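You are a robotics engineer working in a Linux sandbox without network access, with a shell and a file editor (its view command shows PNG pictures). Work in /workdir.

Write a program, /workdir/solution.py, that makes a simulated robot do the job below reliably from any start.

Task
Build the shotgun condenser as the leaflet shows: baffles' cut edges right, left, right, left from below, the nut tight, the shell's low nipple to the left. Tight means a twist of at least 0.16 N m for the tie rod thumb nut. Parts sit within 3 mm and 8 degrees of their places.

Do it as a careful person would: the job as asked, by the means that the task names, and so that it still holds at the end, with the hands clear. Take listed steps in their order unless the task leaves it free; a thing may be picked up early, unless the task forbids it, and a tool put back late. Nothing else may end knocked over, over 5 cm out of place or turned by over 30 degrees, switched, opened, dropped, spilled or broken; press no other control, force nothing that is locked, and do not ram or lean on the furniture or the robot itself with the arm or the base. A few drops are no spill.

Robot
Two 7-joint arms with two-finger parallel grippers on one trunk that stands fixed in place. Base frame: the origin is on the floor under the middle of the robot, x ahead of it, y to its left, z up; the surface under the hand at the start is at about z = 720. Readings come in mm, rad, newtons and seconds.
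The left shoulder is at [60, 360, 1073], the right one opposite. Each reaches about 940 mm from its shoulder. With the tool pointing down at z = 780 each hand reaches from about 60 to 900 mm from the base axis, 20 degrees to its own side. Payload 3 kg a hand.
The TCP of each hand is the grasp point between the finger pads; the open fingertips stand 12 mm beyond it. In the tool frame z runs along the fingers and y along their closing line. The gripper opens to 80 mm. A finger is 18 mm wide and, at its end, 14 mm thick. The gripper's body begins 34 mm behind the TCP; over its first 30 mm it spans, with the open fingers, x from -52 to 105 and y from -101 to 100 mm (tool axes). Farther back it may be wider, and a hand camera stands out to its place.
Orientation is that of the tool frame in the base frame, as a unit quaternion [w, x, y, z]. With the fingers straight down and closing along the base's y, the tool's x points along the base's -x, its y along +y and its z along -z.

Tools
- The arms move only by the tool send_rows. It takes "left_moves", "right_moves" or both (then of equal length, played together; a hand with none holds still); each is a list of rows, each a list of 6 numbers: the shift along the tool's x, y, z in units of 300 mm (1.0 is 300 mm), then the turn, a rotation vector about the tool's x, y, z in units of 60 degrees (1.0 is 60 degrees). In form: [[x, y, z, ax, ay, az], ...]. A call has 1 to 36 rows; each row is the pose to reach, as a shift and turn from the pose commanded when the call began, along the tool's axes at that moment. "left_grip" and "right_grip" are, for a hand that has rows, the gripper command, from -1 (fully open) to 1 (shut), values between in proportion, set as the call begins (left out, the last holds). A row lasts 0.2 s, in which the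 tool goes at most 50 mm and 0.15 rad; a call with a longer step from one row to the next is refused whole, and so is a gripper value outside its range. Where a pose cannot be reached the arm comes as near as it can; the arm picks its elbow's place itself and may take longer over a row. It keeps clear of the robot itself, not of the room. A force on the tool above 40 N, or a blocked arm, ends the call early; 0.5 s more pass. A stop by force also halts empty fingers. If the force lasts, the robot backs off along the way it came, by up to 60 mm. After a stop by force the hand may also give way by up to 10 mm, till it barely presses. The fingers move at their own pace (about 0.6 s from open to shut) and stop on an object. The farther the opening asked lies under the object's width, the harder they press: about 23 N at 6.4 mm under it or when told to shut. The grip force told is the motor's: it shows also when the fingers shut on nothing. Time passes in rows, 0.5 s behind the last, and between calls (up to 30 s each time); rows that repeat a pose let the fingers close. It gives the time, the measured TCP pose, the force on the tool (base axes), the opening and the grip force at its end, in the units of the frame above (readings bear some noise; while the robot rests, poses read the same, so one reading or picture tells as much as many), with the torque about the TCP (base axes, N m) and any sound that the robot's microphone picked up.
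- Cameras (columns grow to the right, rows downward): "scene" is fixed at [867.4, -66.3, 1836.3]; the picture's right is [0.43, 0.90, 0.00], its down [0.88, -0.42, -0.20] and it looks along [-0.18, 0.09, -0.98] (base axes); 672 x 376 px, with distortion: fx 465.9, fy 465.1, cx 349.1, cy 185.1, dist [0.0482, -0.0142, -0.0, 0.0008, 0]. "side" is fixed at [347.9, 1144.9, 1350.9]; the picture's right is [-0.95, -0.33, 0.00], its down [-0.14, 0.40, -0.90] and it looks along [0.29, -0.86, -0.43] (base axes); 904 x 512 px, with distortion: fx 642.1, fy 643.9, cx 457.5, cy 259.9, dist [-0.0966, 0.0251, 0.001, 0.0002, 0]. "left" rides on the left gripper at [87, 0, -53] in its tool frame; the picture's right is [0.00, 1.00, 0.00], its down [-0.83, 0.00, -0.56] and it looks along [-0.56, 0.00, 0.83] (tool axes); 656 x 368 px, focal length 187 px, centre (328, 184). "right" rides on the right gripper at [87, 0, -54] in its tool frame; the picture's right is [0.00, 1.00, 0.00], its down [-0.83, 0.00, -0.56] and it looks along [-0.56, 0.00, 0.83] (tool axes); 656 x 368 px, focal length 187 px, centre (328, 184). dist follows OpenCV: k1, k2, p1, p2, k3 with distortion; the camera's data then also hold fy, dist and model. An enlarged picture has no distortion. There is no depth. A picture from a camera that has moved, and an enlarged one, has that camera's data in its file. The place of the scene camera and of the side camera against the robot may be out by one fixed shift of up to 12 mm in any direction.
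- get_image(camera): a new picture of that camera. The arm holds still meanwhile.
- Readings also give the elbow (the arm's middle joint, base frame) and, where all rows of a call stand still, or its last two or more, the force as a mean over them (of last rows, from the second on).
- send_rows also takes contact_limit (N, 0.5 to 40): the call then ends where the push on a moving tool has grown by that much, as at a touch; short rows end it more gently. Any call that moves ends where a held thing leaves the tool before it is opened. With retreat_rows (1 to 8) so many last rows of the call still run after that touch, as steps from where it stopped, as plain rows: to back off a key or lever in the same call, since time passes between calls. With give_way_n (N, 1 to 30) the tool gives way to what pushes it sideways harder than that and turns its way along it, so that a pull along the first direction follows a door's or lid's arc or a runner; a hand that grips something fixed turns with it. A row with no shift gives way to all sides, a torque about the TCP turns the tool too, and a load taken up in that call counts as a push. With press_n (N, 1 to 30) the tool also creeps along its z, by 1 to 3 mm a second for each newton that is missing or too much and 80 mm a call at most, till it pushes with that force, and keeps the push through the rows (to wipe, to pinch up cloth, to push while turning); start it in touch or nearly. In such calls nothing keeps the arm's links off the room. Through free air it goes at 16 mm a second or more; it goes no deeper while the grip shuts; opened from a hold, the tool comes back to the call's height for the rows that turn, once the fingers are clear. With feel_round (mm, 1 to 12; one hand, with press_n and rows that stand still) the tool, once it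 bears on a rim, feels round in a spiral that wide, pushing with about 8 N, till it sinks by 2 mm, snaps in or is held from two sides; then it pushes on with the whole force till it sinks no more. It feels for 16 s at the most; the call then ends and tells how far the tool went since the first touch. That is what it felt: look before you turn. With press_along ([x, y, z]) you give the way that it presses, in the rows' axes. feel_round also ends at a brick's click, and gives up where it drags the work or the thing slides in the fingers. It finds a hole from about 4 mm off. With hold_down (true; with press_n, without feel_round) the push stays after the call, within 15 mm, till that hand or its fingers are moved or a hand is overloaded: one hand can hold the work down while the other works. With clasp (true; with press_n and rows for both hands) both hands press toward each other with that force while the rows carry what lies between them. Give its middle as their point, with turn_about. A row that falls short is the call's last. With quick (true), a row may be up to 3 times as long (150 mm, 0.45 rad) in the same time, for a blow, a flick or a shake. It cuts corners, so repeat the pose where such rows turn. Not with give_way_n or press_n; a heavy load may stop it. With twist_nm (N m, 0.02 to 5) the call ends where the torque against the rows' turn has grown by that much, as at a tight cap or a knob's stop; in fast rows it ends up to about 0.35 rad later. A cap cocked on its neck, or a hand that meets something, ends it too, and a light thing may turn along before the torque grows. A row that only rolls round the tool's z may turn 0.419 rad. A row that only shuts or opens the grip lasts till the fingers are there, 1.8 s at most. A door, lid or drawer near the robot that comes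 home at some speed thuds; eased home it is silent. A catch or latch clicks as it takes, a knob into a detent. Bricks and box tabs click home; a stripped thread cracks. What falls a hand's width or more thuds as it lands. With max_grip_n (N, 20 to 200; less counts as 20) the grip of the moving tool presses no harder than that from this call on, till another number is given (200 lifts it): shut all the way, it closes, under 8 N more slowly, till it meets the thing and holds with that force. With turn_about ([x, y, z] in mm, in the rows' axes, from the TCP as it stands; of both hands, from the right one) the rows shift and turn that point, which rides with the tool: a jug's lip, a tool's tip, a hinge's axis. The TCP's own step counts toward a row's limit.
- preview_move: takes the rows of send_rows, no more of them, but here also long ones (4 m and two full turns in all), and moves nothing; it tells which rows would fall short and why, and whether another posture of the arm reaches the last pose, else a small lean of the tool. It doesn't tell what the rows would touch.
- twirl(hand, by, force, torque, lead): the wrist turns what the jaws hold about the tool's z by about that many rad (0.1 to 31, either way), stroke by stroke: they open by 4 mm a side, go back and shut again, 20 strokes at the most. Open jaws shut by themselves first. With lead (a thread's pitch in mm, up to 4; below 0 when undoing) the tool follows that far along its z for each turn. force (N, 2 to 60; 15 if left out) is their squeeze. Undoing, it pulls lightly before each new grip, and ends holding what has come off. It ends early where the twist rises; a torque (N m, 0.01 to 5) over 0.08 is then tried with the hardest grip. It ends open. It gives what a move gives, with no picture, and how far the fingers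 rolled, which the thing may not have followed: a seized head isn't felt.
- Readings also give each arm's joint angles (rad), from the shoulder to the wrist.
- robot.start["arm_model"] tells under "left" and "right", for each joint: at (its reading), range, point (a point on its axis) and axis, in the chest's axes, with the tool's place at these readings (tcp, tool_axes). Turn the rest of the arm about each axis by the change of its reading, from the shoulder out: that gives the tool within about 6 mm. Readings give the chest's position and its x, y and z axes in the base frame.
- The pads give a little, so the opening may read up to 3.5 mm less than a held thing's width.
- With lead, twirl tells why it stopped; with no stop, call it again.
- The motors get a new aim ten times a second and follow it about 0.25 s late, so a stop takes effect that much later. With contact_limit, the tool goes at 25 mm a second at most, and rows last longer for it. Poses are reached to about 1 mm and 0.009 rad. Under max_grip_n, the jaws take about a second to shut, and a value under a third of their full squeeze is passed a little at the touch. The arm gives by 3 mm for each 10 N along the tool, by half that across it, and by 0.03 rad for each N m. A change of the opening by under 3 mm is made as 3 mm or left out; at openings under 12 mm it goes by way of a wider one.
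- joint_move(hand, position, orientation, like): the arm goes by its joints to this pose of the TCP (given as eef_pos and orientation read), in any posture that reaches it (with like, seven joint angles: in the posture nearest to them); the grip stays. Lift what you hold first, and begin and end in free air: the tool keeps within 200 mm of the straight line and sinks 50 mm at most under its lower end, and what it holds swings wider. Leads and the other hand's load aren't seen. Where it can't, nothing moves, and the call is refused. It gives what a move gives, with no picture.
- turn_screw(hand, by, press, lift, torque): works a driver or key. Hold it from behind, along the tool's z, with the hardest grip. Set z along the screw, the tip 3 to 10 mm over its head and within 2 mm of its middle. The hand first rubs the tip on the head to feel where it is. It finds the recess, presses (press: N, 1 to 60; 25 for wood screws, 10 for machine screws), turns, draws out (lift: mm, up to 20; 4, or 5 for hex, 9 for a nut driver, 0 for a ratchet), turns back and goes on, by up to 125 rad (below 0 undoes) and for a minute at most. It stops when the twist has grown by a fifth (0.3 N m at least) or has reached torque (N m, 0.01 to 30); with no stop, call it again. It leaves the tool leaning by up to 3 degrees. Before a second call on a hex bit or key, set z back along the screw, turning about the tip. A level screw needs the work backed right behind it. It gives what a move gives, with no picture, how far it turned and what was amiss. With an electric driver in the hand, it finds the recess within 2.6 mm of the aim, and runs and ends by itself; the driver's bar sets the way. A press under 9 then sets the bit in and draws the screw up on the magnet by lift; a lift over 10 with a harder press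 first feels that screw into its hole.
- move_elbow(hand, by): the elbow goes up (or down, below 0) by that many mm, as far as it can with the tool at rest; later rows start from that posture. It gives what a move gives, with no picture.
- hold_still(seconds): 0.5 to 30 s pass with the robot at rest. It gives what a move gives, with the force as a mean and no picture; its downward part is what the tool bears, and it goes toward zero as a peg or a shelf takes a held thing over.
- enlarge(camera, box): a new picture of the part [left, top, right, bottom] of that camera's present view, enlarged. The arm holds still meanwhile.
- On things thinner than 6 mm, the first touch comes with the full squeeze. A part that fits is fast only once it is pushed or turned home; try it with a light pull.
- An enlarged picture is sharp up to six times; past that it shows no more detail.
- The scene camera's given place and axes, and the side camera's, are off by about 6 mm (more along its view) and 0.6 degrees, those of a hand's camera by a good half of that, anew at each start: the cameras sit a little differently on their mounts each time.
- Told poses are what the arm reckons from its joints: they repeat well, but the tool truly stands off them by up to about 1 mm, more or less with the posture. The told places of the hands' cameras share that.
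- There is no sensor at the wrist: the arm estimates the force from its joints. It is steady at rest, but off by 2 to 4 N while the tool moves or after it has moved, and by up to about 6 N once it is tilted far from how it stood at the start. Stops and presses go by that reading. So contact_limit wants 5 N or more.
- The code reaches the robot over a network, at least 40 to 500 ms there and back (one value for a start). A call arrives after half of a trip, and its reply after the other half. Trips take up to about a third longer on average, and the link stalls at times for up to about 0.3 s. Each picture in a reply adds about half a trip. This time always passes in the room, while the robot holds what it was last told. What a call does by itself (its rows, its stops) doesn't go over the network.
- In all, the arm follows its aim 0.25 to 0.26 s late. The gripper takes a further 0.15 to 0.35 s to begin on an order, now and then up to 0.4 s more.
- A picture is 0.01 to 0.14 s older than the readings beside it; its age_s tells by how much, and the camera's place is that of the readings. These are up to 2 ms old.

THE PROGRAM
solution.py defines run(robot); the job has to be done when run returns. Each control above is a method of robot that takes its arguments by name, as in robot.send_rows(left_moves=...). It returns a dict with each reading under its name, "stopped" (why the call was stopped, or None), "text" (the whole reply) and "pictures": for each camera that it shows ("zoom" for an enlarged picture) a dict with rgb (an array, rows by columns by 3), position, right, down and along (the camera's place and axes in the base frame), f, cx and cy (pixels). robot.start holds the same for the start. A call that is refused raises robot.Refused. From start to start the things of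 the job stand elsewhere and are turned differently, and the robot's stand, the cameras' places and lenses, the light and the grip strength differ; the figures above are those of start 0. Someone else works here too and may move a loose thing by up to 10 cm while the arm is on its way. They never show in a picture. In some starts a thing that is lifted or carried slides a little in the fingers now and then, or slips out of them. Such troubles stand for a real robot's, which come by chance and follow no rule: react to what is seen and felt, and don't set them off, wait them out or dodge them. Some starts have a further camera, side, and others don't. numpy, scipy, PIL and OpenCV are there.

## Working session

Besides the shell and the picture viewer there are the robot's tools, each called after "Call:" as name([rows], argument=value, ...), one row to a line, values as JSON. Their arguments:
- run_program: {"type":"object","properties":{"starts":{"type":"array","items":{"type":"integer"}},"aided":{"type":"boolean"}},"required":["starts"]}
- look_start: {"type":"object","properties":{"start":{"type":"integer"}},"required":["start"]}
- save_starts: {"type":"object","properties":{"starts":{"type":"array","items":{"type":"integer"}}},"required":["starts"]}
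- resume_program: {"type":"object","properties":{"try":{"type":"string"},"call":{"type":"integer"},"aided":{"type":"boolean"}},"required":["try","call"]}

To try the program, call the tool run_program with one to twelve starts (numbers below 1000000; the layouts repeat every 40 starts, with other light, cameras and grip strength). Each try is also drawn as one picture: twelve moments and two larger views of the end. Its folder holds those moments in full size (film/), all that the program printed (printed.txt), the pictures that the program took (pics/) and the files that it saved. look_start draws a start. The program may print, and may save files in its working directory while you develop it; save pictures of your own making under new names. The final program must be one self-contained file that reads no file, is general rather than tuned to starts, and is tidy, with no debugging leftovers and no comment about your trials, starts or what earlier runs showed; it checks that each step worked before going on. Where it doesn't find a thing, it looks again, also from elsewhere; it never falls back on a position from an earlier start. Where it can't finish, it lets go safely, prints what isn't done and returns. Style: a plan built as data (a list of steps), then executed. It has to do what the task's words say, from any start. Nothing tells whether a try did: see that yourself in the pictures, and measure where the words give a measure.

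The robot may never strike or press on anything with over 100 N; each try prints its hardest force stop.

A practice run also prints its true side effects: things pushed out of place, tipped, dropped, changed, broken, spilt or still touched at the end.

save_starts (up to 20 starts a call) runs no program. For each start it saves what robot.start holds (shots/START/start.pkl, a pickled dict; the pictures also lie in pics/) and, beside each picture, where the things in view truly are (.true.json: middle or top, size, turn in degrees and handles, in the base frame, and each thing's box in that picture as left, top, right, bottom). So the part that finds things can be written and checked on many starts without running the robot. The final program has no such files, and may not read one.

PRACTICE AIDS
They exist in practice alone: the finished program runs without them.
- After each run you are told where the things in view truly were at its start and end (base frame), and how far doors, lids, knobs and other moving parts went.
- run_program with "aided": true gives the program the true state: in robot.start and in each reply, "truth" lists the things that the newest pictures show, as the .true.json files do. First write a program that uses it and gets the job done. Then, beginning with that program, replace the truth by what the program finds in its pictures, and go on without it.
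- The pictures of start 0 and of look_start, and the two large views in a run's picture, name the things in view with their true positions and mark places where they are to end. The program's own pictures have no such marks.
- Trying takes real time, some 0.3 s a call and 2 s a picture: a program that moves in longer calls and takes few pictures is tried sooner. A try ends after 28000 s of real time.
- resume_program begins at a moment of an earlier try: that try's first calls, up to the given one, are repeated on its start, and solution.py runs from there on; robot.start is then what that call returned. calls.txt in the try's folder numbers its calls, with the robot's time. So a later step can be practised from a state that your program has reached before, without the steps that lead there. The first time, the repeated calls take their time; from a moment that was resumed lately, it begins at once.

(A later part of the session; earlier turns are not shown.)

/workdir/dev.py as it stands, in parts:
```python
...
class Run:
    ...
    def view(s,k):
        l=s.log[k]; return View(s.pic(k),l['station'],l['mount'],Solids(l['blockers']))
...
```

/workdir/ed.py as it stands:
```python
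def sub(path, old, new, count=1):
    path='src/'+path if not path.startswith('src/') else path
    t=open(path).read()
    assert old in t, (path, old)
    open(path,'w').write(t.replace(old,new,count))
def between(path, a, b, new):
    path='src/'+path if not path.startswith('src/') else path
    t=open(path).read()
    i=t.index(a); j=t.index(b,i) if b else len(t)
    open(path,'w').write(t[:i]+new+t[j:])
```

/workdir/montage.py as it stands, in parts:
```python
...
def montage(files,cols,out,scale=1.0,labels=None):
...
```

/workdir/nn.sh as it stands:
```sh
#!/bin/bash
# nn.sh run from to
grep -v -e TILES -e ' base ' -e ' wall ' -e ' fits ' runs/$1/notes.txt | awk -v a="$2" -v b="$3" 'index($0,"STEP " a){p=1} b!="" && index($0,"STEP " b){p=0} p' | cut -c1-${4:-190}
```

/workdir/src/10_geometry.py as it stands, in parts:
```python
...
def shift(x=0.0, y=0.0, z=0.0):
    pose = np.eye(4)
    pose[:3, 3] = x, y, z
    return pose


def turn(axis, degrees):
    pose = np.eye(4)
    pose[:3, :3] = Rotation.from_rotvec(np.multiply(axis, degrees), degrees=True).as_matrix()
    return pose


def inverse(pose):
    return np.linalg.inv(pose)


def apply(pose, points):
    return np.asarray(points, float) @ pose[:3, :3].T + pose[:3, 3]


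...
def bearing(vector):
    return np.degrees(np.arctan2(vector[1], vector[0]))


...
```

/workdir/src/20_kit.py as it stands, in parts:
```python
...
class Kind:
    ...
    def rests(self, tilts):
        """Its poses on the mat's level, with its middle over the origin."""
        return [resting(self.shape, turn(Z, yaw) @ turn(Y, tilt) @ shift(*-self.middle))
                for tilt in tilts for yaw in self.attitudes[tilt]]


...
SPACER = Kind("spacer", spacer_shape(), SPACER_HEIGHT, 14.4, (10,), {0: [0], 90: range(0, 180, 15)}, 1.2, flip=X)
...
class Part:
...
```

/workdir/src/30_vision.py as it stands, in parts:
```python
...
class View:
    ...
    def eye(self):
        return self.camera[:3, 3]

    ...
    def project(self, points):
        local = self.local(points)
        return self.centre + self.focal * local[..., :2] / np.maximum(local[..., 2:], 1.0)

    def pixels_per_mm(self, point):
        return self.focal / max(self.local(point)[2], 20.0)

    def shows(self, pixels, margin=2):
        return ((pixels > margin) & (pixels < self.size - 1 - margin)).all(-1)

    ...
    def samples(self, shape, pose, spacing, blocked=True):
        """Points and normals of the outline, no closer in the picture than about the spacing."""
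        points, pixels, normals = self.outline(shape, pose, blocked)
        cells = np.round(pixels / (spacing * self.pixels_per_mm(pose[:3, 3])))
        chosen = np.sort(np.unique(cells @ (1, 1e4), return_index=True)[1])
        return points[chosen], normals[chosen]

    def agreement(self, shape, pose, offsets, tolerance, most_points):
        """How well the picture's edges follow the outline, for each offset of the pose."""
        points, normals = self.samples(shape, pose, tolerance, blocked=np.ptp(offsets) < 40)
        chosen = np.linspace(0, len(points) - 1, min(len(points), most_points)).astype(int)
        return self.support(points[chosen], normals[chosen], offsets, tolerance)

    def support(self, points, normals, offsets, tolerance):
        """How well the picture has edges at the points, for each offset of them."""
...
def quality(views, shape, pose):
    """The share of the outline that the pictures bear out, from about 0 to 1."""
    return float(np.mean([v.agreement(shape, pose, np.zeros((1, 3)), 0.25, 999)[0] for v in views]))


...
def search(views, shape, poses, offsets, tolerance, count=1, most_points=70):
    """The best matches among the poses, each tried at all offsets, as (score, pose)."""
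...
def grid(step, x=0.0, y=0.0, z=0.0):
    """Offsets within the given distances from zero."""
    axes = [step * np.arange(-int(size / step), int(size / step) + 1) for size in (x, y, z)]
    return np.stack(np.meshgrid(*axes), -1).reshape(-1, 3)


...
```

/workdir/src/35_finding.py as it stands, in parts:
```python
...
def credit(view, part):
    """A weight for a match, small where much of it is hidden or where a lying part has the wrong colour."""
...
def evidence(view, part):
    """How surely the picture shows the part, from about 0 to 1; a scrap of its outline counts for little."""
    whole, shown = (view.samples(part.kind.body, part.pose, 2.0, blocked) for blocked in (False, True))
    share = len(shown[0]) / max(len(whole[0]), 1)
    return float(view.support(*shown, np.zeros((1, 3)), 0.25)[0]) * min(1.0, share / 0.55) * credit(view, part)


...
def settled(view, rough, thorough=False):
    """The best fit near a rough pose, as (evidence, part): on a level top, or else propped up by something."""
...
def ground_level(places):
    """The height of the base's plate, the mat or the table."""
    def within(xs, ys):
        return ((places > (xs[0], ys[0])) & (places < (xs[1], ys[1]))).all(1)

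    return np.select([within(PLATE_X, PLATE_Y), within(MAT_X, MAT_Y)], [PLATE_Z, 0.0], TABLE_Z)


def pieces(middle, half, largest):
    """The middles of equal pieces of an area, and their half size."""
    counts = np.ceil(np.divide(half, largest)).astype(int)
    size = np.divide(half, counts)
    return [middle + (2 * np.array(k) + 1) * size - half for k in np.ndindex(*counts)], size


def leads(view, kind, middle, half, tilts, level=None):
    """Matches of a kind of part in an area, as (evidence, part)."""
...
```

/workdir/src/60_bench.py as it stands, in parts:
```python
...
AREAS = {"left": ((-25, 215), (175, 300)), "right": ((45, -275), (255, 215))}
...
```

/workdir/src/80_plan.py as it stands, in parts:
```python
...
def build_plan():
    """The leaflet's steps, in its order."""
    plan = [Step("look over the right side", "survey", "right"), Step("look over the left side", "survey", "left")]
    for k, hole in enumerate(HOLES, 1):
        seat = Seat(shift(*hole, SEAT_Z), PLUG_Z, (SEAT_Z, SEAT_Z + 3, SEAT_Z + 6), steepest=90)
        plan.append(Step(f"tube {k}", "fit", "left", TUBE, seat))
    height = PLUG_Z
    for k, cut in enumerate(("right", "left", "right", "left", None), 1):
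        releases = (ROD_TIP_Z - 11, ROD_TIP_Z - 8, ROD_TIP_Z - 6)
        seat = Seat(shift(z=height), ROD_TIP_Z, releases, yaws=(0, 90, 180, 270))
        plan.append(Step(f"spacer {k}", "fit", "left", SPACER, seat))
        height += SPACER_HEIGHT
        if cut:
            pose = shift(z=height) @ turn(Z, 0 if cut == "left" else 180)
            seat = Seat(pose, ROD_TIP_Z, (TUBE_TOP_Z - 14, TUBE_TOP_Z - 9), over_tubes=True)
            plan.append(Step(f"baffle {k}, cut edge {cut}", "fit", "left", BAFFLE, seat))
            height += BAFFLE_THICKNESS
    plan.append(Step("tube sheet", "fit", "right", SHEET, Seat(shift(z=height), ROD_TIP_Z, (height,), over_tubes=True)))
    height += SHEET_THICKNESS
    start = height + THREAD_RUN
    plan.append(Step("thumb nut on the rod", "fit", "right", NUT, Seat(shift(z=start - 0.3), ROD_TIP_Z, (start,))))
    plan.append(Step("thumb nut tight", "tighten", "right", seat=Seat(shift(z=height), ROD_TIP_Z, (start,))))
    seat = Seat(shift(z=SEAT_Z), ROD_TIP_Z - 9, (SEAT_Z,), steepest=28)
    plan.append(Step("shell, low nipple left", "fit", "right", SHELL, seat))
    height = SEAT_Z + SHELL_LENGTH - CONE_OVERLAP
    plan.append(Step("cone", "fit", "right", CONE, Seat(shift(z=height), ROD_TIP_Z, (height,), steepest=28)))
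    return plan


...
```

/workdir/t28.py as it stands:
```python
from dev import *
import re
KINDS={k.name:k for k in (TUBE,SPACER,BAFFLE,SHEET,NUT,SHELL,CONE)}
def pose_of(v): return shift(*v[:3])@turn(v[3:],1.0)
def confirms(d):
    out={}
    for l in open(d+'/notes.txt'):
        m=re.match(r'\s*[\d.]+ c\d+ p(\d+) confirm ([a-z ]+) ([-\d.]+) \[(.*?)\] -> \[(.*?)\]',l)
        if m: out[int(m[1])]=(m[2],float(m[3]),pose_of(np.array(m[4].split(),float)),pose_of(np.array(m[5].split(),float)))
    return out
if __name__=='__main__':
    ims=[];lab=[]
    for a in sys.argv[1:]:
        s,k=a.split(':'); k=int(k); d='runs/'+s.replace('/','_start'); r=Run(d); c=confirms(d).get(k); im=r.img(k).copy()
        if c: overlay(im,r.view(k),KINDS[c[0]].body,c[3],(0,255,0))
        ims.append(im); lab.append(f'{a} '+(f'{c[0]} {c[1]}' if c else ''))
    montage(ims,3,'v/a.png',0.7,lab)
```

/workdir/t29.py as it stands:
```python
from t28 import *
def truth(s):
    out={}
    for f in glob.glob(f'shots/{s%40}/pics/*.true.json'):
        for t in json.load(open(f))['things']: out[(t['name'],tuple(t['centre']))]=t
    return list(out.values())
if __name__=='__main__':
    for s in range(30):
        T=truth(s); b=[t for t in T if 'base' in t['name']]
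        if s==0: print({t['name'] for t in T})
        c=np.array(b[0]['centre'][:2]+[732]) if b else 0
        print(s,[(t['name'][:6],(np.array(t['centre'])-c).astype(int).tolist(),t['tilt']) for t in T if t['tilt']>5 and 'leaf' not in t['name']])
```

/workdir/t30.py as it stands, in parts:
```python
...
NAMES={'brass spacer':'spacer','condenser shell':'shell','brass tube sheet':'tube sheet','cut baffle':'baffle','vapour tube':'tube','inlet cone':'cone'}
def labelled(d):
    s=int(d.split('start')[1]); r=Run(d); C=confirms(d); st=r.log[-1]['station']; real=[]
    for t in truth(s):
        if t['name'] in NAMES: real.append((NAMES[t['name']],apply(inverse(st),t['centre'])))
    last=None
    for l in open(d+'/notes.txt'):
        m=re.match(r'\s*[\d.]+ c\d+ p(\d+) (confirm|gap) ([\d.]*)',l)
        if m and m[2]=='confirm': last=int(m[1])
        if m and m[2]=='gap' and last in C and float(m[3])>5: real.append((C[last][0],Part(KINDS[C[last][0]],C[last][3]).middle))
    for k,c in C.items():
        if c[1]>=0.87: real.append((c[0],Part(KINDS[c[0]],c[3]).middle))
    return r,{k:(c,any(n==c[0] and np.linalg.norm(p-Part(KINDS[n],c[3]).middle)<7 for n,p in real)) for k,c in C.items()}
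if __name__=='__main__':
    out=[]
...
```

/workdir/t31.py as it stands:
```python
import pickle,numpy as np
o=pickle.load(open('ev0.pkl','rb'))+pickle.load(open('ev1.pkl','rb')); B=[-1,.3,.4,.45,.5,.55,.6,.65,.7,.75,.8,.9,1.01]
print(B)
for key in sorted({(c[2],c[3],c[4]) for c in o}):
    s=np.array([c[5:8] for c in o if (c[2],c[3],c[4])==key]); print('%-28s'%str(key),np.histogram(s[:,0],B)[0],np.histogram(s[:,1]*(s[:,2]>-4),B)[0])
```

```bash
cd /workdir && python3 - <<'EOF'
from ed import *
between('35_finding.py','def evidence(view, part):','def best_of','''def evidence(view, part):
    """How surely the picture shows the part, from about 0 to 1; neither its ends nor its sides are enough."""
    body, pose = part.kind.body, part.pose
    whole, shown = (view.samples(body, pose, 2.0, blocked) for blocked in (False, True))
    score = min(quality([view], body, pose), float(view.support(*shown, np.zeros((1, 3)), 0.25)[0]))
    return score * min(1.0, len(shown[0]) / (0.55 * len(whole[0]) + 1)) * credit(view, part)


''')
EOF
(python3 t30.py 0 & python3 t30.py 1; wait); python3 t31.py; python3 - <<'EOF'
import pickle
o=pickle.load(open('/workdir/ev0.pkl','rb'))+pickle.load(open('/workdir/ev1.pkl','rb'))
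f=lambda c:f"{c[0][5:].replace('_start','/')}:{c[1]}({c[2][:3]}{'L' if c[3] else ''} {c[5]}>{c[6]:.2f} g{c[7]:.0f})"
print('real lost',[f(c) for c in o if c[4] and c[5]>=0.6 and (c[6]<0.62 or c[7]<=-4)])
print('ghost kept',[f(c) for c in o if not c[4] and c[6]>=0.6 and c[7]>-4 and c[2]!='thumb nut'])
EOF
```

```text
[-1, 0.3, 0.4, 0.45, 0.5, 0.55, 0.6, 0.65, 0.7, 0.75, 0.8, 0.9, 1.01]
('baffle', np.False_, False) [0 0 0 1 1 1 0 0 0 0 0 0] [0 0 0 1 1 1 0 0 0 0 0 0]
('baffle', np.False_, True)  [  0   0   0   1   1   0   0   0   3  25  72 134] [  1   0   1   0   1   4   4   8   5  28  56 128]
('cone', np.False_, True)    [ 0  0  0  0  0  0  0  0  5  8 16  5] [ 0  0  0  0  0  0  0  3  7  5 14  5]
('cone', np.True_, False)    [0 0 0 1 0 0 0 0 0 0 0 0] [0 1 0 0 0 0 0 0 0 0 0 0]
('shell', np.False_, True)   [ 0  0  0  0  0  1  0  1  9 14  9  1] [ 0  0  0  0  0  2  0  3  7 16  7  0]
('shell', np.True_, False)   [0 0 0 1 0 0 0 0 0 0 0 0] [1 0 0 0 0 0 0 0 0 0 0 0]
('shell', np.True_, True)    [0 0 0 0 0 0 1 2 1 2 0 0] [0 0 0 1 0 0 2 0 2 1 0 0]
('spacer', np.False_, False) [ 0  0  0 19  5  9  4  1  0  0  0  0] [13  1  6  8  3  4  2  1  0  0  0  0]
('spacer', np.False_, True)  [  0   0   0   0   1   0   0   0   0   0  70 126] [  1   1   0   0   1   0   0   3   1   5  70 115]
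('spacer', np.True_, False)  [ 0  0  0 30 26 15 18 15 31 25  9  0] [142  15   6   4   0   0   0   0   0   2   0   0]
('spacer', np.True_, True)   [0 0 0 0 0 0 1 3 2 3 2 1] [2 0 0 1 1 0 1 1 1 4 0 1]
('thumb nut', np.False_, False) [0 0 0 0 0 0 0 0 0 0 9 0] [0 0 0 0 0 0 0 0 0 6 3 0]
('thumb nut', np.False_, True) [ 0  0  0  0  0  0  0  0  0  2 28  1] [ 0  0  0  0  0  0  1  0  0  5 25  0]
('thumb nut', np.True_, False) [0 0 0 4 2 2 2 1 0 0 0 0] [6 5 0 0 0 0 0 0 0 0 0 0]
('tube', np.False_, False)   [ 0  0  0 38 14 11 11  4  4  4  4  0] [10 11  7 22 15  6  4  6  5  4  0  0]
('tube', np.False_, True)    [ 0  0  0  0  0  0  1  1  0  4 92 59] [  6   0   0   0   0   0   0   0   5  10 118  18]
('tube', np.True_, False)    [  0   0   0 103  67  39  11   3   3   4   1   0] [76 24 17 35 44 19  6  5  3  0  2  0]
('tube', np.True_, True)     [0 0 0 0 2 0 6 4 2 8 8 0] [0 0 0 0 2 1 4 5 1 9 8 0]
('tube sheet', np.False_, False) [0 0 0 2 0 1 0 0 0 0 0 0] [3 0 0 0 0 0 0 0 0 0 0 0]
('tube sheet', np.False_, True) [ 0  0  0  0  0  0  0  0  0  1  2 41] [ 1  0  0  0  0  0  0  0  2  1  2 38]
real lost ['014/2:62(tub 0.61>0.00 g0)', '014/6:72(tub 0.87>0.00 g-2)', '014/6:73(tub 0.88>0.00 g-2)', '014/6:80(tubL 0.61>0.61 g0)', '014/6:82(tubL 0.62>0.62 g0)', '015/0:81(baf 0.82>0.62 g12)', '015/0:98(spa 0.84>0.31 g0)', '015/4:98(baf 0.83>0.58 g12)', '015/4:106(baf 0.83>0.60 g12)', '015/4:115(baf 0.78>0.57 g12)', '015/7:210(spaL 0.87>0.48 g-9)', '014/3:54(tub 0.77>0.00 g0)', '014/3:66(tub 0.67>0.00 g-0)', '014/7:55(tubL 0.61>0.59 g0)', '015/1:105(baf 0.75>0.61 g12)', '015/1:124(sheL 0.67>0.46 g-1)', '015/1:128(sheL 0.67>0.61 g-0)', '015/2:144(baf 0.85>0.58 g-2)', '015/2:257(spaL 0.89>0.45 g-9)', '015/6:68(tub 0.89>0.89 g-4)', '015/6:100(baf 0.79>0.50 g12)', '015/6:160(baf 0.77>0.57 g12)', '015/6:169(spaL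 0.65>0.53 g-0)', '015/6:170(spaL 0.61>0.48 g-0)', '015/6:194(tub 0.8>0.80 g-6)', '015/8:105(spa 0.93>0.92 g-4)', '015/8:177(she 0.72>0.58 g0)']
ghost kept ['014/2:129(tubL 0.73>0.70 g-2)', '014/2:219(tub 0.69>0.62 g0)', '014/2:220(tub 0.63>0.60 g-1)', '014/2:242(tubL 0.72>0.69 g-1)', '014/2:305(tubL 0.61>0.61 g0)', '014/2:559(tub 0.85>0.77 g-1)', '014/2:669(tubL 0.6>0.61 g0)', '014/2:841(tubL 0.68>0.61 g0)', '014/2:1101(tubL 0.76>0.72 g-2)', '014/2:1269(tubL 0.73>0.70 g-2)', '014/2:1323(tubL 0.75>0.68 g-2)', '014/2:1378(tubL 0.76>0.73 g-2)', '015/7:134(spa 0.62>0.61 g0)', '015/7:161(spa 0.64>0.62 g0)', '014/3:61(tub 0.68>0.66 g-2)', '014/3:73(tub 0.82>0.75 g0)', '014/3:115(tubL 0.66>0.68 g-0)', '014/3:136(tubL 0.6>0.62 g-0)', '014/3:151(tub 0.76>0.70 g1)', '014/3:195(tubL 0.61>0.61 g-0)', '014/3:234(tub 0.59>0.63 g-0)', '014/3:275(tubL 0.79>0.81 g0)', '014/3:309(tub 0.85>0.77 g0)', '014/3:379(tub 0.73>0.71 g0)', '014/3:415(tub 0.71>0.72 g1)', '014/3:584(tub 0.74>0.74 g1)', '014/3:600(tubL 0.66>0.66 g-1)', '014/3:684(tub 0.79>0.68 g1)', '014/3:687(tub 0.64>0.69 g1)', '014/3:851(tub 0.72>0.75 g1)', '014/3:921(tub 0.55>0.61 g1)', '014/3:936(tubL 0.82>0.80 g-1)', '014/7:91(tubL 0.64>0.62 g-1)', '014/7:152(spa 0.66>0.66 g0)', '015/2:71(tub 0.79>0.77 g-0)', '015/3:91(tub 0.82>0.75 g0)', '015/3:126(tub 0.62>0.65 g1)', '015/3:221(tub 0.68>0.69 g1)', '015/6:142(spaL 0.85>0.78 g-0)', '015/6:154(spaL 0.75>0.75 g-0)']
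```

```bash
cd /workdir && python3 t28.py 014/6:72 015/0:98 015/4:98 015/1:124 015/2:144 015/6:68 015/6:194 015/8:105 015/8:177 015/6:169 015/3:91 015/2:71
```

```text
(no output)
```

View /workdir/v/a.png

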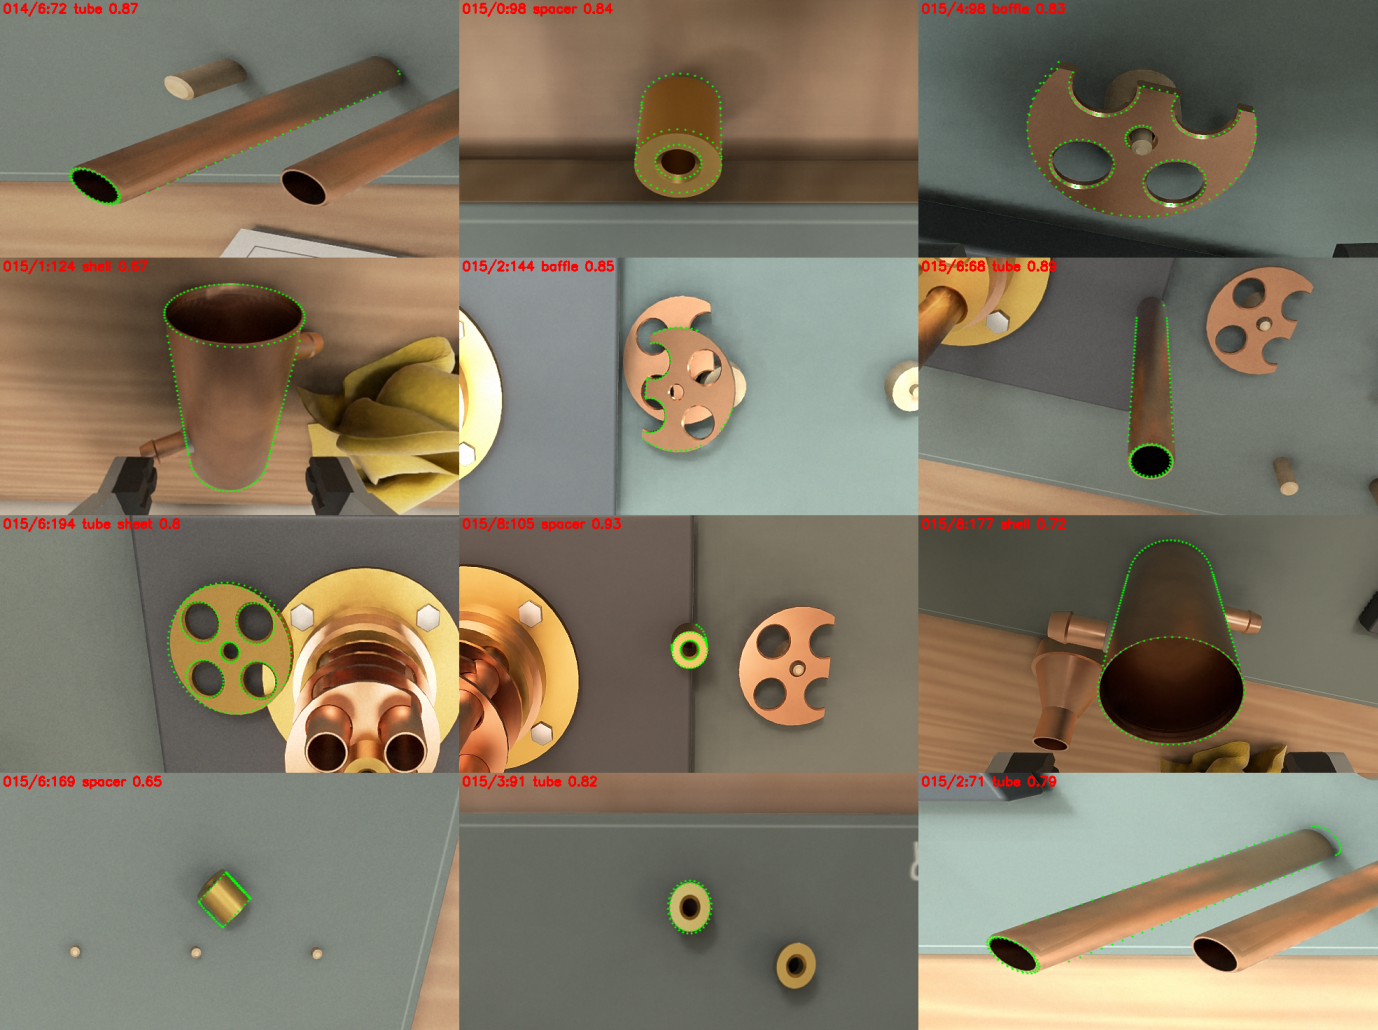

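```bash
cd /workdir && ls runs | sed 's/_start/:/' | tr '\n' ' ' && cat > t32.py <<'EOF'
"""survey regression: leads on recorded survey pictures against the truth"""
from t30 import *
def groups(d):
    step=''; out=[]; seen=set()
    for l in open(d+'/notes.txt'):
        m=re.match(r'\s*[\d.]+ c\d+ p(-?\d+) (STEP|leads) (.*)',l)
        if not m: continue
        if m[2]=='STEP': step=m[3]
        elif step.startswith('look over') and re.match(r'[a-z ]+ \[0\] ',m[3]): out.append((step.split()[3],m[3].split(' [')[0],int(m[1])))
    return out
def test(d,kinds=None,verbose=False):
    s=int(d.split('start')[1]); r=Run(d)
    for side,name,k in groups(d):
        kind=KINDS[name]
        if kinds and name not in kinds: continue
        middle,half=np.array(AREAS[side],float); cells,size=pieces(middle,half,np.multiply(kind.tolerance,(75,125)))
        views=[r.view(j) for j in range(k-len(cells)+1,k+1)]; st=r.log[k]['station']
        real=[(apply(inverse(st),t['centre']),t['tilt']) for t in truth(s) if NAMES.get(t['name'])==name]
        t=time.process_time(); line=''
        for tilts in (list(kind.attitudes)[:1],list(kind.attitudes)[1:]):
            found=sorted([m for v,c in zip(views,cells) for m in leads(v,kind,c,size,tilts) if m[0]>0.38],key=lambda m:-m[0])
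            tags=[]
            for sc,p in found[:10]:
                j=[j for j,(q,tl) in enumerate(real) if np.linalg.norm(q-p.middle)<11]
                tags.append(f'{sc:.2f}'+(f'#{j[0]}{"L" if real[j[0]][1]>45 else ""}' if j else str(p.middle.round().astype(int).tolist()).replace(' ','') if verbose or sc>0.55 else 'g'))
            line+=f' | '+' '.join(tags)
        print(d[5:],name,len(real),'%.0fs'%(time.process_time()-t),line,flush=True)
if __name__=='__main__':
    for a in sys.argv[2:]: test('runs/'+a.replace('/','_start'),sys.argv[1].split(',') if sys.argv[1]!='all' else None)
EOF
(python3 t32.py spacer 015/4 015/0 015/10 015/16 > o1.txt & python3 t32.py spacer 015/1 014/57 015/14 015/23 > o2.txt; wait); cat o1.txt o2.txt
```

```text
003:1 004:1 005:1 006:1 007:1 008:1 009:16 009:19 009:23 009:4 010:2 010:3 011:0 011:2 011:3 012:0 012:1 012:10 012:16 012:17 012:19 012:21 012:23 012:4 012:5 012:6 012:7 013:0 013:1 013:10 013:16 013:2 013:23 013:3 013:4 013:5 013:6 013:7 013:8 014:11 014:12 014:13 014:14 014:2 014:3 014:56 014:57 014:6 014:7 014:8 014:9 015:0 015:1 015:10 015:14 015:16 015:2 015:23 015:3 015:4 015:6 015:7 015:8 015_start4 spacer 5 10s  | 0.91#3 0.91#3 0.91#2 0.90#1 0.90#1 0.87#4 0.44g 0.43g 0.41g | 0.54#4 0.52#0L 0.50g 0.50#2 0.50g 0.48#1 0.43g 0.42g 0.40#0L
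015_start4 spacer 5 11s  | 0.64#2 0.64#3 | 0.49#0L 0.48g 0.48g 0.47g 0.44g 0.44g 0.42g 0.39#3 0.39#3 0.38g
015_start0 spacer 5 11s  | 0.92#2 0.91#0 0.90#4 0.89#1 0.89#1 0.89#3 0.89#3 0.60[-27,-20,24] 0.48g 0.41g | 0.65[72,183,19] 0.59[-53,426,7] 0.52#2 0.49#1 0.47g 0.47#3 0.47g 0.45#0 0.45g 0.44g
015_start10 spacer 5 11s  | 0.92#1 0.91#0 0.89#2 0.88#3 0.81#4 0.53g 0.51g 0.43g 0.42g 0.39g | 0.59#4 0.59[22,28,23] 0.56[-34,-6,23] 0.55#1 0.55#0 0.49#2 0.47#1 0.45g 0.45g 0.44g
015_start16 spacer 5 10s  | 0.94#1 0.92#3 0.90#4 0.89#0 0.87#2 0.87#2 0.54g 0.42g 0.40g | 0.61[-12,124,13] 0.59#2 0.59[21,28,23] 0.58[-34,-8,23] 0.50#3 0.50#0 0.47#4 0.47g 0.46g 0.46#1
015_start1 spacer 5 10s  | 0.93#3 0.93#3 0.91#1 0.88#0 0.85#4 0.51g 0.47g 0.44g 0.39g | 0.65[17,429,7] 0.51#4 0.46#1 0.44g 0.42g 0.41#0 0.40#0
014_start57 spacer 5 10s  | 0.96#3 0.95#3 0.91#1 0.88#4 0.84#0 0.49g 0.48g 0.46g 0.46g 0.44g | 0.65#1 0.60[-50,451,-5] 0.59#3 0.56#1 0.55#0 0.54#3 0.51#4 0.49#0 0.49g 0.46g
014_start57 spacer 5 11s  | 0.38g | 0.61#0 0.53#3 0.47g 0.47g 0.46g 0.45#0 0.42#4 0.41g 0.39g 0.39g
014_start57 spacer 5 12s  | 0.69[-59,422,8] 0.49g 0.49g 0.45g 0.44g 0.42g 0.39g 0.38#4 | 0.61#0 0.56#1 0.55[80,357,7] 0.55#3 0.49g 0.45g 0.43g 0.40g 0.39g
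015_start14 spacer 5 11s  | 0.93#3 0.91#4 0.91#0 0.88#1 0.77[102,426,7] 0.49g 0.46g 0.45g 0.45g 0.45g | 0.53#0 0.52g 0.50g 0.49#4 0.46#2 0.44#3 0.42#1 0.39g 0.38g
015_start23 spacer 5 10s  | 0.98#1 0.97#1 0.92#0 0.91#2 0.88#3 0.87#4 0.58[-27,-19,24] 0.48g 0.45g 0.44g | 0.66[-144,428,-5] 0.58#1 0.57[-32,-12,23] 0.53#2 0.51#1 0.51#0 0.50g 0.49#3 0.49#2 0.48g
```

```bash
cd /workdir && ./nn.sh 014_start57 "look over the left" "tube 1" 200 | grep spacer | cut -c1-200 | head -30; grep -A3 -e "STEP spacer 5" runs/014_start57/notes.txt | cut -c1-200; python3 -c "
from t29 import *
for s in (17,14): print([(t['centre'],t['tilt']) for t in truth(s) if 'spacer' in t['name']])"
```

```text
  76.5 c53 p34 leads spacer [0] [(0.97, [-101, 214, 8]), (0.96, [-101, 214, 8]), (0.91, [-54, 439, -5]), (0.88, [-47, 151, 8]), (0.84, [71, 461, -5]), (0.67, [-10, 385, 7]), (0.66, [9, 226, 13]), (0.6
  76.5 c54 p35 confirm spacer 0.96 [-101.2 214.1 0.0 -0.0 0.0 -0.0] -> [-101.0 214.0 0.0 -0.0 -0.0 0.0]
  76.5 c55 p36 confirm spacer 0.95 [-54.1 439.5 -12.0 0.0 -0.0 -0.0] -> [-53.9 439.7 -12.0 0.0 -0.0 -0.0]
  76.5 c56 p37 confirm spacer 0.94 [-47.1 151.2 0.0 -0.0 -0.0 0.0] -> [-47.1 151.1 0.0 -0.0 -0.0 0.0]
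  76.5 c57 p38 confirm spacer 0.87 [71.0 460.7 -12.0 -0.0 -0.0 0.0] -> [71.1 461.0 -12.0 -0.0 -0.0 0.0]
  76.5 c58 p39 confirm spacer 0.55 [-10.4 384.7 -0.0 -0.0 0.0 0.0] -> [-10.7 384.7 -0.0 -0.0 0.0 0.0]
  76.5 c58 p39 leads spacer [90] [(0.66, [75, 183, 19]), (0.61, [81, 241, 13]), (0.57, [-54, 440, -5]), (0.54, [-46, 155, 7]), (0.51, [69, 459, -5]), (0.51, [-35, 432, -5]), (0.5, [-101, 214, 7]), (0.
  76.5 c59 p40 confirm spacer 0.53 [74.3 175.2 19.0 -67.3 70.5 67.3] -> [73.1 175.1 23.0 -61.3 74.0 61.3]
  76.5 c60 p41 confirm spacer 0.28 [-28.2 430.1 -5.0 -118.5 17.0 118.5] -> [-28.4 430.5 -5.0 -116.6 20.2 116.6]
  76.5 c61 p42 confirm spacer 0.45 [-179.0 -69.7 7.0 -0.3 90.0 0.3] -> [-179.5 -67.7 7.0 -0.6 90.0 0.6]
 107.4 c66 p46 leads spacer [0] [(0.98, [-53, 439, -5]), (0.94, [-100, 214, 7]), (0.92, [-100, 214, 7]), (0.79, [-46, 151, 7]), (0.78, [72, 460, -5]), (0.61, [10, 287, 13]), (0.6, [10, 387, 13]), (0.6
 107.4 c67 p47 confirm spacer 0.56 [-9.6 124.9 0.0 -0.0 -0.0 -0.0] -> [-9.4 125.0 0.0 -0.0 -0.0 0.0]
 107.4 c67 p47 leads spacer [90] [(0.64, [-100, 218, 7]), (0.61, [-46, 151, 7]), (0.58, [-100, 214, 7]), (0.57, [-100, 214, 7]), (0.53, [-84, 423, 7]), (0.52, [-131, 432, -5]), (0.52, [-47, 155, 7]), 
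 107.4 c68 p48 confirm spacer 0.46 [-84.0 415.3 8.4 -74.4 74.7 65.8] -> [-83.2 415.8 8.8 -74.5 74.6 65.8]
 107.4 c69 p49 confirm spacer 0.49 [-131.1 424.4 -4.1 -71.4 74.5 64.9] -> [-129.9 425.0 -3.6 -71.3 74.5 64.8]
 107.4 c70 p50 confirm spacer 0.53 [-34.0 424.4 -6.1 -71.0 73.7 65.5] -> [-35.6 424.4 -3.8 -70.0 74.4 64.5]
 135.5 c75 p54 leads spacer [0] [(0.96, [-102, 214, 8]), (0.95, [-102, 214, 8]), (0.93, [-48, 151, 8]), (0.79, [-55, 440, -5]), (0.78, [-55, 440, -5]), (0.75, [71, 462, -4]), (0.72, [11, 384, 7]), (0.
 135.5 c76 p55 confirm spacer 0.53 [11.3 384.2 -0.0 -0.0 0.0 0.0] -> [11.3 385.9 0.0 0.0 -0.0 0.0]
 135.5 c77 p56 confirm spacer 0.62 [-10.8 384.3 -0.0 -0.0 0.0 0.0] -> [-10.7 385.9 0.0 0.0 -0.0 -0.0]
 135.5 c77 p56 leads spacer [90] [(0.84, [-54, 440, -5]), (0.81, [-55, 436, -5]), (0.78, [-101, 215, 6]), (0.77, [-101, 215, 6]), (0.71, [123, 424, 7]), (0.7, [124, 426, 7]), (0.66, [-53, 445, -5]), (
 135.5 c78 p57 confirm spacer 0.67 [129.3 419.6 7.0 -108.7 31.9 108.7] -> [140.8 437.5 -5.0 -108.7 32.0 108.7]
 135.5 c79 p58 confirm spacer 0.64 [130.8 422.0 7.0 -108.7 31.9 108.7] -> [143.6 441.8 -5.0 -108.6 32.0 108.6]
 135.5 c80 p59 confirm spacer 0.61 [105.1 382.3 7.0 -108.7 31.9 108.7] -> [106.9 385.1 7.0 -108.6 32.0 108.6]
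 169.6 c82 p60 confirm spacer 0.18 [140.8 437.5 -5.0 -108.7 32.0 108.7] -> [127.7 418.9 7.0 -67.4 70.5 67.4]
 174.3 c84 p61 confirm spacer 0.21 [140.8 437.5 -5.0 -108.7 32.0 108.7] -> [125.9 422.6 -5.0 -42.6 82.5 42.6]
 178.6 c86 p62 confirm spacer 0.09 [143.6 441.8 -5.0 -108.6 32.0 108.6] -> [143.8 448.5 -5.0 -2.7 90.0 2.7]
 183.2 c88 p63 confirm spacer 0.26 [143.6 441.8 -5.0 -108.6 32.0 108.6] -> [129.1 424.8 -4.4 -65.6 83.2 56.6]
 187.4 c90 p64 confirm spacer 0.59 [-10.7 385.9 0.0 0.0 -0.0 -0.0] -> [-9.7 385.6 0.0 0.0 -0.0 -0.0]
 193.1 c92 p65 confirm spacer 0.48 [-10.7 385.9 0.0 0.0 -0.0 -0.0] -> [-9.4 386.0 0.0 0.0 -0.0 -0.0]
 612.4 c320 p121 STEP spacer 5
 612.4 c320 p121 wall 1356.19 cpu 194.32
 618.3 c325 p125 leads spacer [0] [(0.52, [1, 374, 8]), (0.52, [1, 216, 7]), (0.51, [-6, 216, 23]), (0.51, [-1, 292, 14]), (0.5, [-3, 368, 20]), (0.5, [79, 241, 13]), (0.49, [-156, 380, 8]), (0.49, [-
 618.3 c326 p126 confirm spacer 0.57 [1.5 373.9 0.0 0.0 0.0 -0.0] -> [7.3 368.3 7.0 -102.3 40.1 102.3]
[([805.0, 516.0, 727.0], 0), ([680.0, 495.0, 727.0], 0), ([810.0, 484.0, 727.0], 90), ([633.0, 269.0, 739.0], 0), ([687.0, 206.0, 739.0], 0)]
[([759.0, 491.0, 727.0], 0), ([595.0, 382.0, 739.0], 0), ([844.0, 489.0, 727.0], 0), ([661.0, 236.0, 739.0], 0), ([651.0, 125.0, 739.0], 0)]
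```

```bash
cd /workdir && cat > t33.py <<'EOF'
from t30 import *
d='runs/'+sys.argv[1].replace('/','_start'); r=Run(d); q=np.array(eval(sys.argv[2]),float); ims=[];lab=[]
for k in map(int,sys.argv[3:]):
    v=r.view(k); p=v.project(q)
    if not v.shows(p): continue
    im=r.img(k); ppm=v.pixels_per_mm(q); h=int(30*ppm)
    crop=cv2.resize(cv2.getRectSubPix(im,(2*h,2*h),tuple(map(float,p))),(360,360),interpolation=cv2.INTER_CUBIC)
    L=leads(v,SPACER,q[:2],(12,12),[90]); ims.append(crop); lab.append(f'{k} ppm {ppm:.1f}')
    print(k,v.eye.round(),[(round(s,2),p.middle.round().tolist(),round(bearing(p.pose[:2,2])),round(credit(v,p),2)) for s,p in L[:4]])
    for yaw in (0,90):
        P=Part(SPACER,shift(*q)@turn(Z,yaw)@turn(Y,90)@shift(*-SPACER.middle)); s,P2=settled(v,P); print('   ',yaw,round(s,2),P2.middle.round(),round(credit(v,P),2),round(quality([v],SPACER.body,P2.pose),2))
montage(ims,4,'v/a.png',1.0,lab)
EOF
python3 t33.py 014/57 "(75,429,-5)" 31 32 33 34 43 44 45 46 51 52 53 54; grep -n "confirm spacer 0.[789]" runs/014_start57/notes.txt | tail -4 | cut -c1-200
```

```text
34 [-138.  214.  351.] [(0.37, [79.0, 427.0, 7.0], 5, 1.0), (0.35, [76.0, 432.0, -5.0], 19, 1.0), (0.62, [76.0, 429.0, -5.0], 89, 1.0), (0.44, [73.0, 431.0, -5.0], 26, 1.0)]
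    0 0.36 [ 77. 433.  -5.] 1.0 0.37
    90 0.62 [ 76. 429.  -5.] 1.0 0.73
44 [-109.  453.  311.] [(0.44, [69.0, 429.0, 7.0], 87, 1.0), (0.36, [78.0, 428.0, 7.0], 175, 1.0), (0.2, [62.0, 430.0, -5.0], 81, 1.0), (0.18, [54.0, 420.0, 7.0], 120, 1.0)]
    0 0.35 [ 84. 429.  -5.] 1.0 0.35
    90 0.37 [ 76. 429.  -5.] 1.0 0.37
46 [-109.  453.  311.] [(0.66, [76.0, 428.0, -5.0], 88, 1.0), (0.38, [85.0, 430.0, -5.0], 9, 1.0), (0.14, [57.0, 420.0, 7.0], 115, 1.0), (0.13, [56.0, 430.0, 7.0], 87, 1.0)]
    0 0.38 [ 78. 429.  -5.] 1.0 0.38
    90 0.67 [ 76. 428.  -5.] 1.0 0.67
54 [-178.  -26.  312.] [(0.31, [81.0, 451.0, -5.0], 153, 1.0), (0.46, [65.0, 448.0, -5.0], 157, 1.0), (0.44, [68.0, 422.0, 7.0], 161, 1.0), (0.37, [62.0, 425.0, 7.0], 88, 1.0)]
    0 0.33 [ 78. 434.  -5.] 1.0 0.33
    90 0.62 [ 75. 430.  -5.] 1.0 0.83
291: 679.5 c355 p154 confirm spacer 0.77 [76.3 421.1 -5.0 -68.2 70.0 68.2] -> [76.3 421.3 -5.0 -67.5 70.4 67.5]
299: 726.6 c364 p162 confirm spacer 0.85 [76.3 421.3 -5.0 -67.5 70.4 67.5] -> [76.1 421.2 -5.0 -69.1 69.4 69.1]
301: 734.5 c366 p163 confirm spacer 0.91 [76.1 421.2 -5.0 -69.1 69.4 69.1] -> [75.7 421.9 -4.8 -69.2 69.4 69.2]
311: 760.1 c378 p167 confirm spacer 0.94 [-125.0 230.0 0.0 0.0 -0.0 180.0] -> [-121.7 229.5 -0.4 -0.0 -0.0 180.0]
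```

View /workdir/v/a.png

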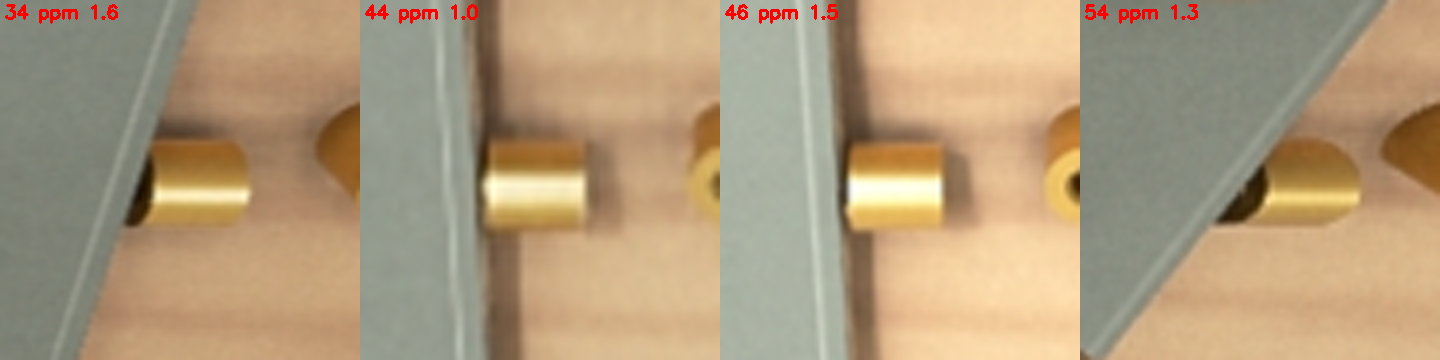

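```bash
cd /workdir && cat > t34.py <<'EOF'
from t30 import *
def stage1(view,kind,middle,half,tilts):
    places,size=pieces(middle,half,50); matches=[]
    for place in places:
        offsets=grid(kind.tolerance,*size+kind.tolerance); offsets[:,2]=ground_level(offsets[:,:2]+place)
        matches+=search([view],kind.body,[shift(*place)@rest for rest in kind.rests(tilts)],offsets,kind.tolerance,count=4)
    out=[]
    for s,pose in sorted(matches,key=lambda m:-m[0]):
        p=Part(kind,pose)
        if all(np.linalg.norm(p.middle-o.middle)>6 for _,o in out): out.append((s,p))
    return out
for d,k,ci,q in (('014_start57',34,3,(75,429,-5)),('014_start57',46,3,(75,429,-5)),('014_start57',54,3,(75,429,-5)),('015_start4',33,1,(-71,429,-5)),('015_start4',58,1,(-71,429,-5))):
    r=Run('runs/'+d); v=r.view(k); middle,half=np.array(AREAS['left'],float); cells,size=pieces(middle,half,np.multiply(1.2,(75,125)))
    o=stage1(v,SPACER,cells[ci],size,[90]); print(d,k,len(o),'ppm %.1f'%v.pixels_per_mm(q))
    print('  ',' '.join(('*' if np.linalg.norm(p.middle-q)<10 else '')+f'{s:.2f}/{v.agreement(SPACER.body,p.pose,np.zeros((1,3)),1.2,999)[0]:.2f}/{credit(v,p):.1f}'+str(p.middle[:2].round().astype(int).tolist()).replace(' ','') for s,p in o[:22]), [(i,round(s,2)) for i,(s,p) in enumerate(o) if np.linalg.norm(p.middle-q)<10])
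EOF
python3 t34.py
```

```text
014_start57 34 77 ppm 1.6
   0.60/0.00/0.0[-9,227] 0.59/0.56/1.0[67,455] 0.58/0.52/1.0[71,459] 0.55/0.22/1.0[146,422] 0.54/0.61/0.4[81,241] 0.54/0.00/0.2[-9,390] 0.53/0.00/0.0[15,285] 0.53/0.45/0.0[-9,283] 0.53/0.51/1.0[80,472] 0.53/0.00/0.0[151,248] 0.51/0.00/0.0[14,225] *0.51/0.50/1.0[77,434] 0.50/0.91/0.0[147,327] 0.49/0.40/0.1[-3,394] 0.49/0.00/0.0[145,247] 0.49/0.46/1.0[86,436] 0.48/0.90/0.0[100,372] 0.48/0.38/1.0[147,343] 0.48/0.83/0.0[105,376] 0.48/0.79/0.0[117,314] 0.48/0.75/0.2[113,382] 0.47/0.22/1.0[147,387] [(11, 0.51), (31, 0.44)]
014_start57 46 94 ppm 1.5
   0.58/0.00/0.0[15,384] 0.58/0.00/0.0[20,216] 0.58/0.54/0.7[73,459] 0.56/0.50/1.0[142,230] 0.56/0.62/1.0[75,465] 0.55/0.00/0.0[-6,385] 0.53/0.00/0.0[15,279] 0.52/0.95/0.0[105,348] 0.52/0.20/0.0[-10,279] 0.52/0.87/0.0[115,272] 0.52/0.36/1.0[147,307] 0.50/0.47/1.0[75,445] 0.50/0.58/0.0[16,222] 0.50/0.54/0.5[82,240] 0.49/0.00/0.0[20,295] 0.49/0.17/0.0[-17,372] *0.49/0.41/1.0[79,431] 0.49/0.94/0.0[103,216] 0.49/0.36/0.0[103,237] 0.49/0.95/0.2[95,224] 0.48/0.74/0.0[105,281] 0.48/0.89/0.0[99,351] [(16, 0.49)]
014_start57 54 104 ppm 1.3
   0.75/0.73/1.0[68,455] 0.62/0.00/0.0[20,295] 0.62/0.76/1.0[79,357] 0.61/0.74/0.6[70,461] 0.61/0.32/0.8[140,453] 0.61/0.65/0.9[80,299] 0.60/0.36/0.2[-2,236] 0.60/0.87/0.0[20,216] 0.59/0.55/1.0[143,406] 0.58/0.25/1.0[146,437] 0.58/0.80/0.7[85,305] 0.57/0.85/0.8[131,439] 0.57/0.76/0.8[100,261] 0.57/0.86/0.8[93,379] 0.56/0.60/1.0[80,240] 0.56/0.23/1.0[142,430] 0.56/0.46/1.0[130,389] 0.56/0.87/0.2[137,227] 0.56/0.82/0.0[85,365] 0.55/0.54/0.0[94,343] 0.55/0.22/0.3[115,384] 0.54/0.40/1.0[129,239] [(60, 0.4)]
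015_start4 33 86 ppm 1.4
   0.63/0.58/1.0[-69,346] 0.62/0.62/1.0[-139,385] 0.59/0.54/0.0[-155,308] 0.57/0.58/0.0[-154,373] 0.55/0.62/0.7[-139,375] *0.55/0.53/1.0[-69,433] 0.54/0.48/0.0[-155,301] 0.53/0.47/1.0[-52,433] 0.52/0.55/0.0[-154,395] 0.48/0.45/0.0[-154,325] 0.47/0.45/0.0[-155,379] 0.47/0.43/0.0[-154,365] 0.47/0.38/0.0[-155,315] 0.47/0.43/1.0[-60,436] 0.45/0.43/0.6[-71,334] 0.45/0.38/1.0[-34,434] 0.43/0.41/0.0[-155,339] 0.43/0.36/1.0[-38,508] 0.43/0.46/0.0[-157,407] 0.42/0.36/1.0[-138,391] 0.41/0.43/1.0[-70,422] 0.37/0.35/1.0[-60,457] [(5, 0.55)]
015_start4 58 83 ppm 1.2
   0.68/0.52/0.0[-137,383] 0.59/0.50/0.5[-66,343] *0.53/0.53/1.0[-64,429] 0.52/0.47/0.0[-150,412] 0.51/0.47/0.0[-153,373] 0.50/0.41/1.0[-48,436] *0.50/0.41/1.0[-70,430] 0.47/0.55/0.1[-133,388] 0.44/0.40/0.4[-127,391] 0.44/0.26/0.0[-47,411] 0.44/0.36/0.0[-54,412] 0.43/0.39/0.0[-102,412] 0.42/0.45/0.0[-153,339] *0.42/0.31/1.0[-72,424] 0.42/0.26/1.0[-130,433] 0.41/0.31/1.0[-154,433] 0.41/0.38/1.0[-78,422] 0.41/0.32/1.0[-32,435] 0.40/0.26/1.0[-115,433] 0.39/0.33/0.0[-80,412] 0.39/0.18/1.0[-34,509] 0.39/0.28/1.0[-129,423] [(2, 0.53), (6, 0.5), (13, 0.42), (38, 0.33)]
```

```bash
cd /workdir && cat > t35.py <<'EOF'
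from t32 import *
ims=[];lab=[]
for d in ['014_start57','015_start4','015_start0','015_start10','015_start16','015_start23','014_start11','014_start13','015_start7','014_start9']:
    r=Run('runs/'+d); k=[k for s,n,k in groups('runs/'+d) if n=='spacer'][0]-2
    v=r.view(k); R,G,B=np.moveaxis(v.image,2,0); b=(G-B)/(G+B+20)
    ims+=[r.img(k),cv2.applyColorMap(np.clip(b*500,0,255).astype(np.uint8),cv2.COLORMAP_TURBO)]; lab+=[d,'']
montage(ims,4,'v/a.png',0.52,lab)
EOF
python3 t35.py
```

```text
(no output)
```

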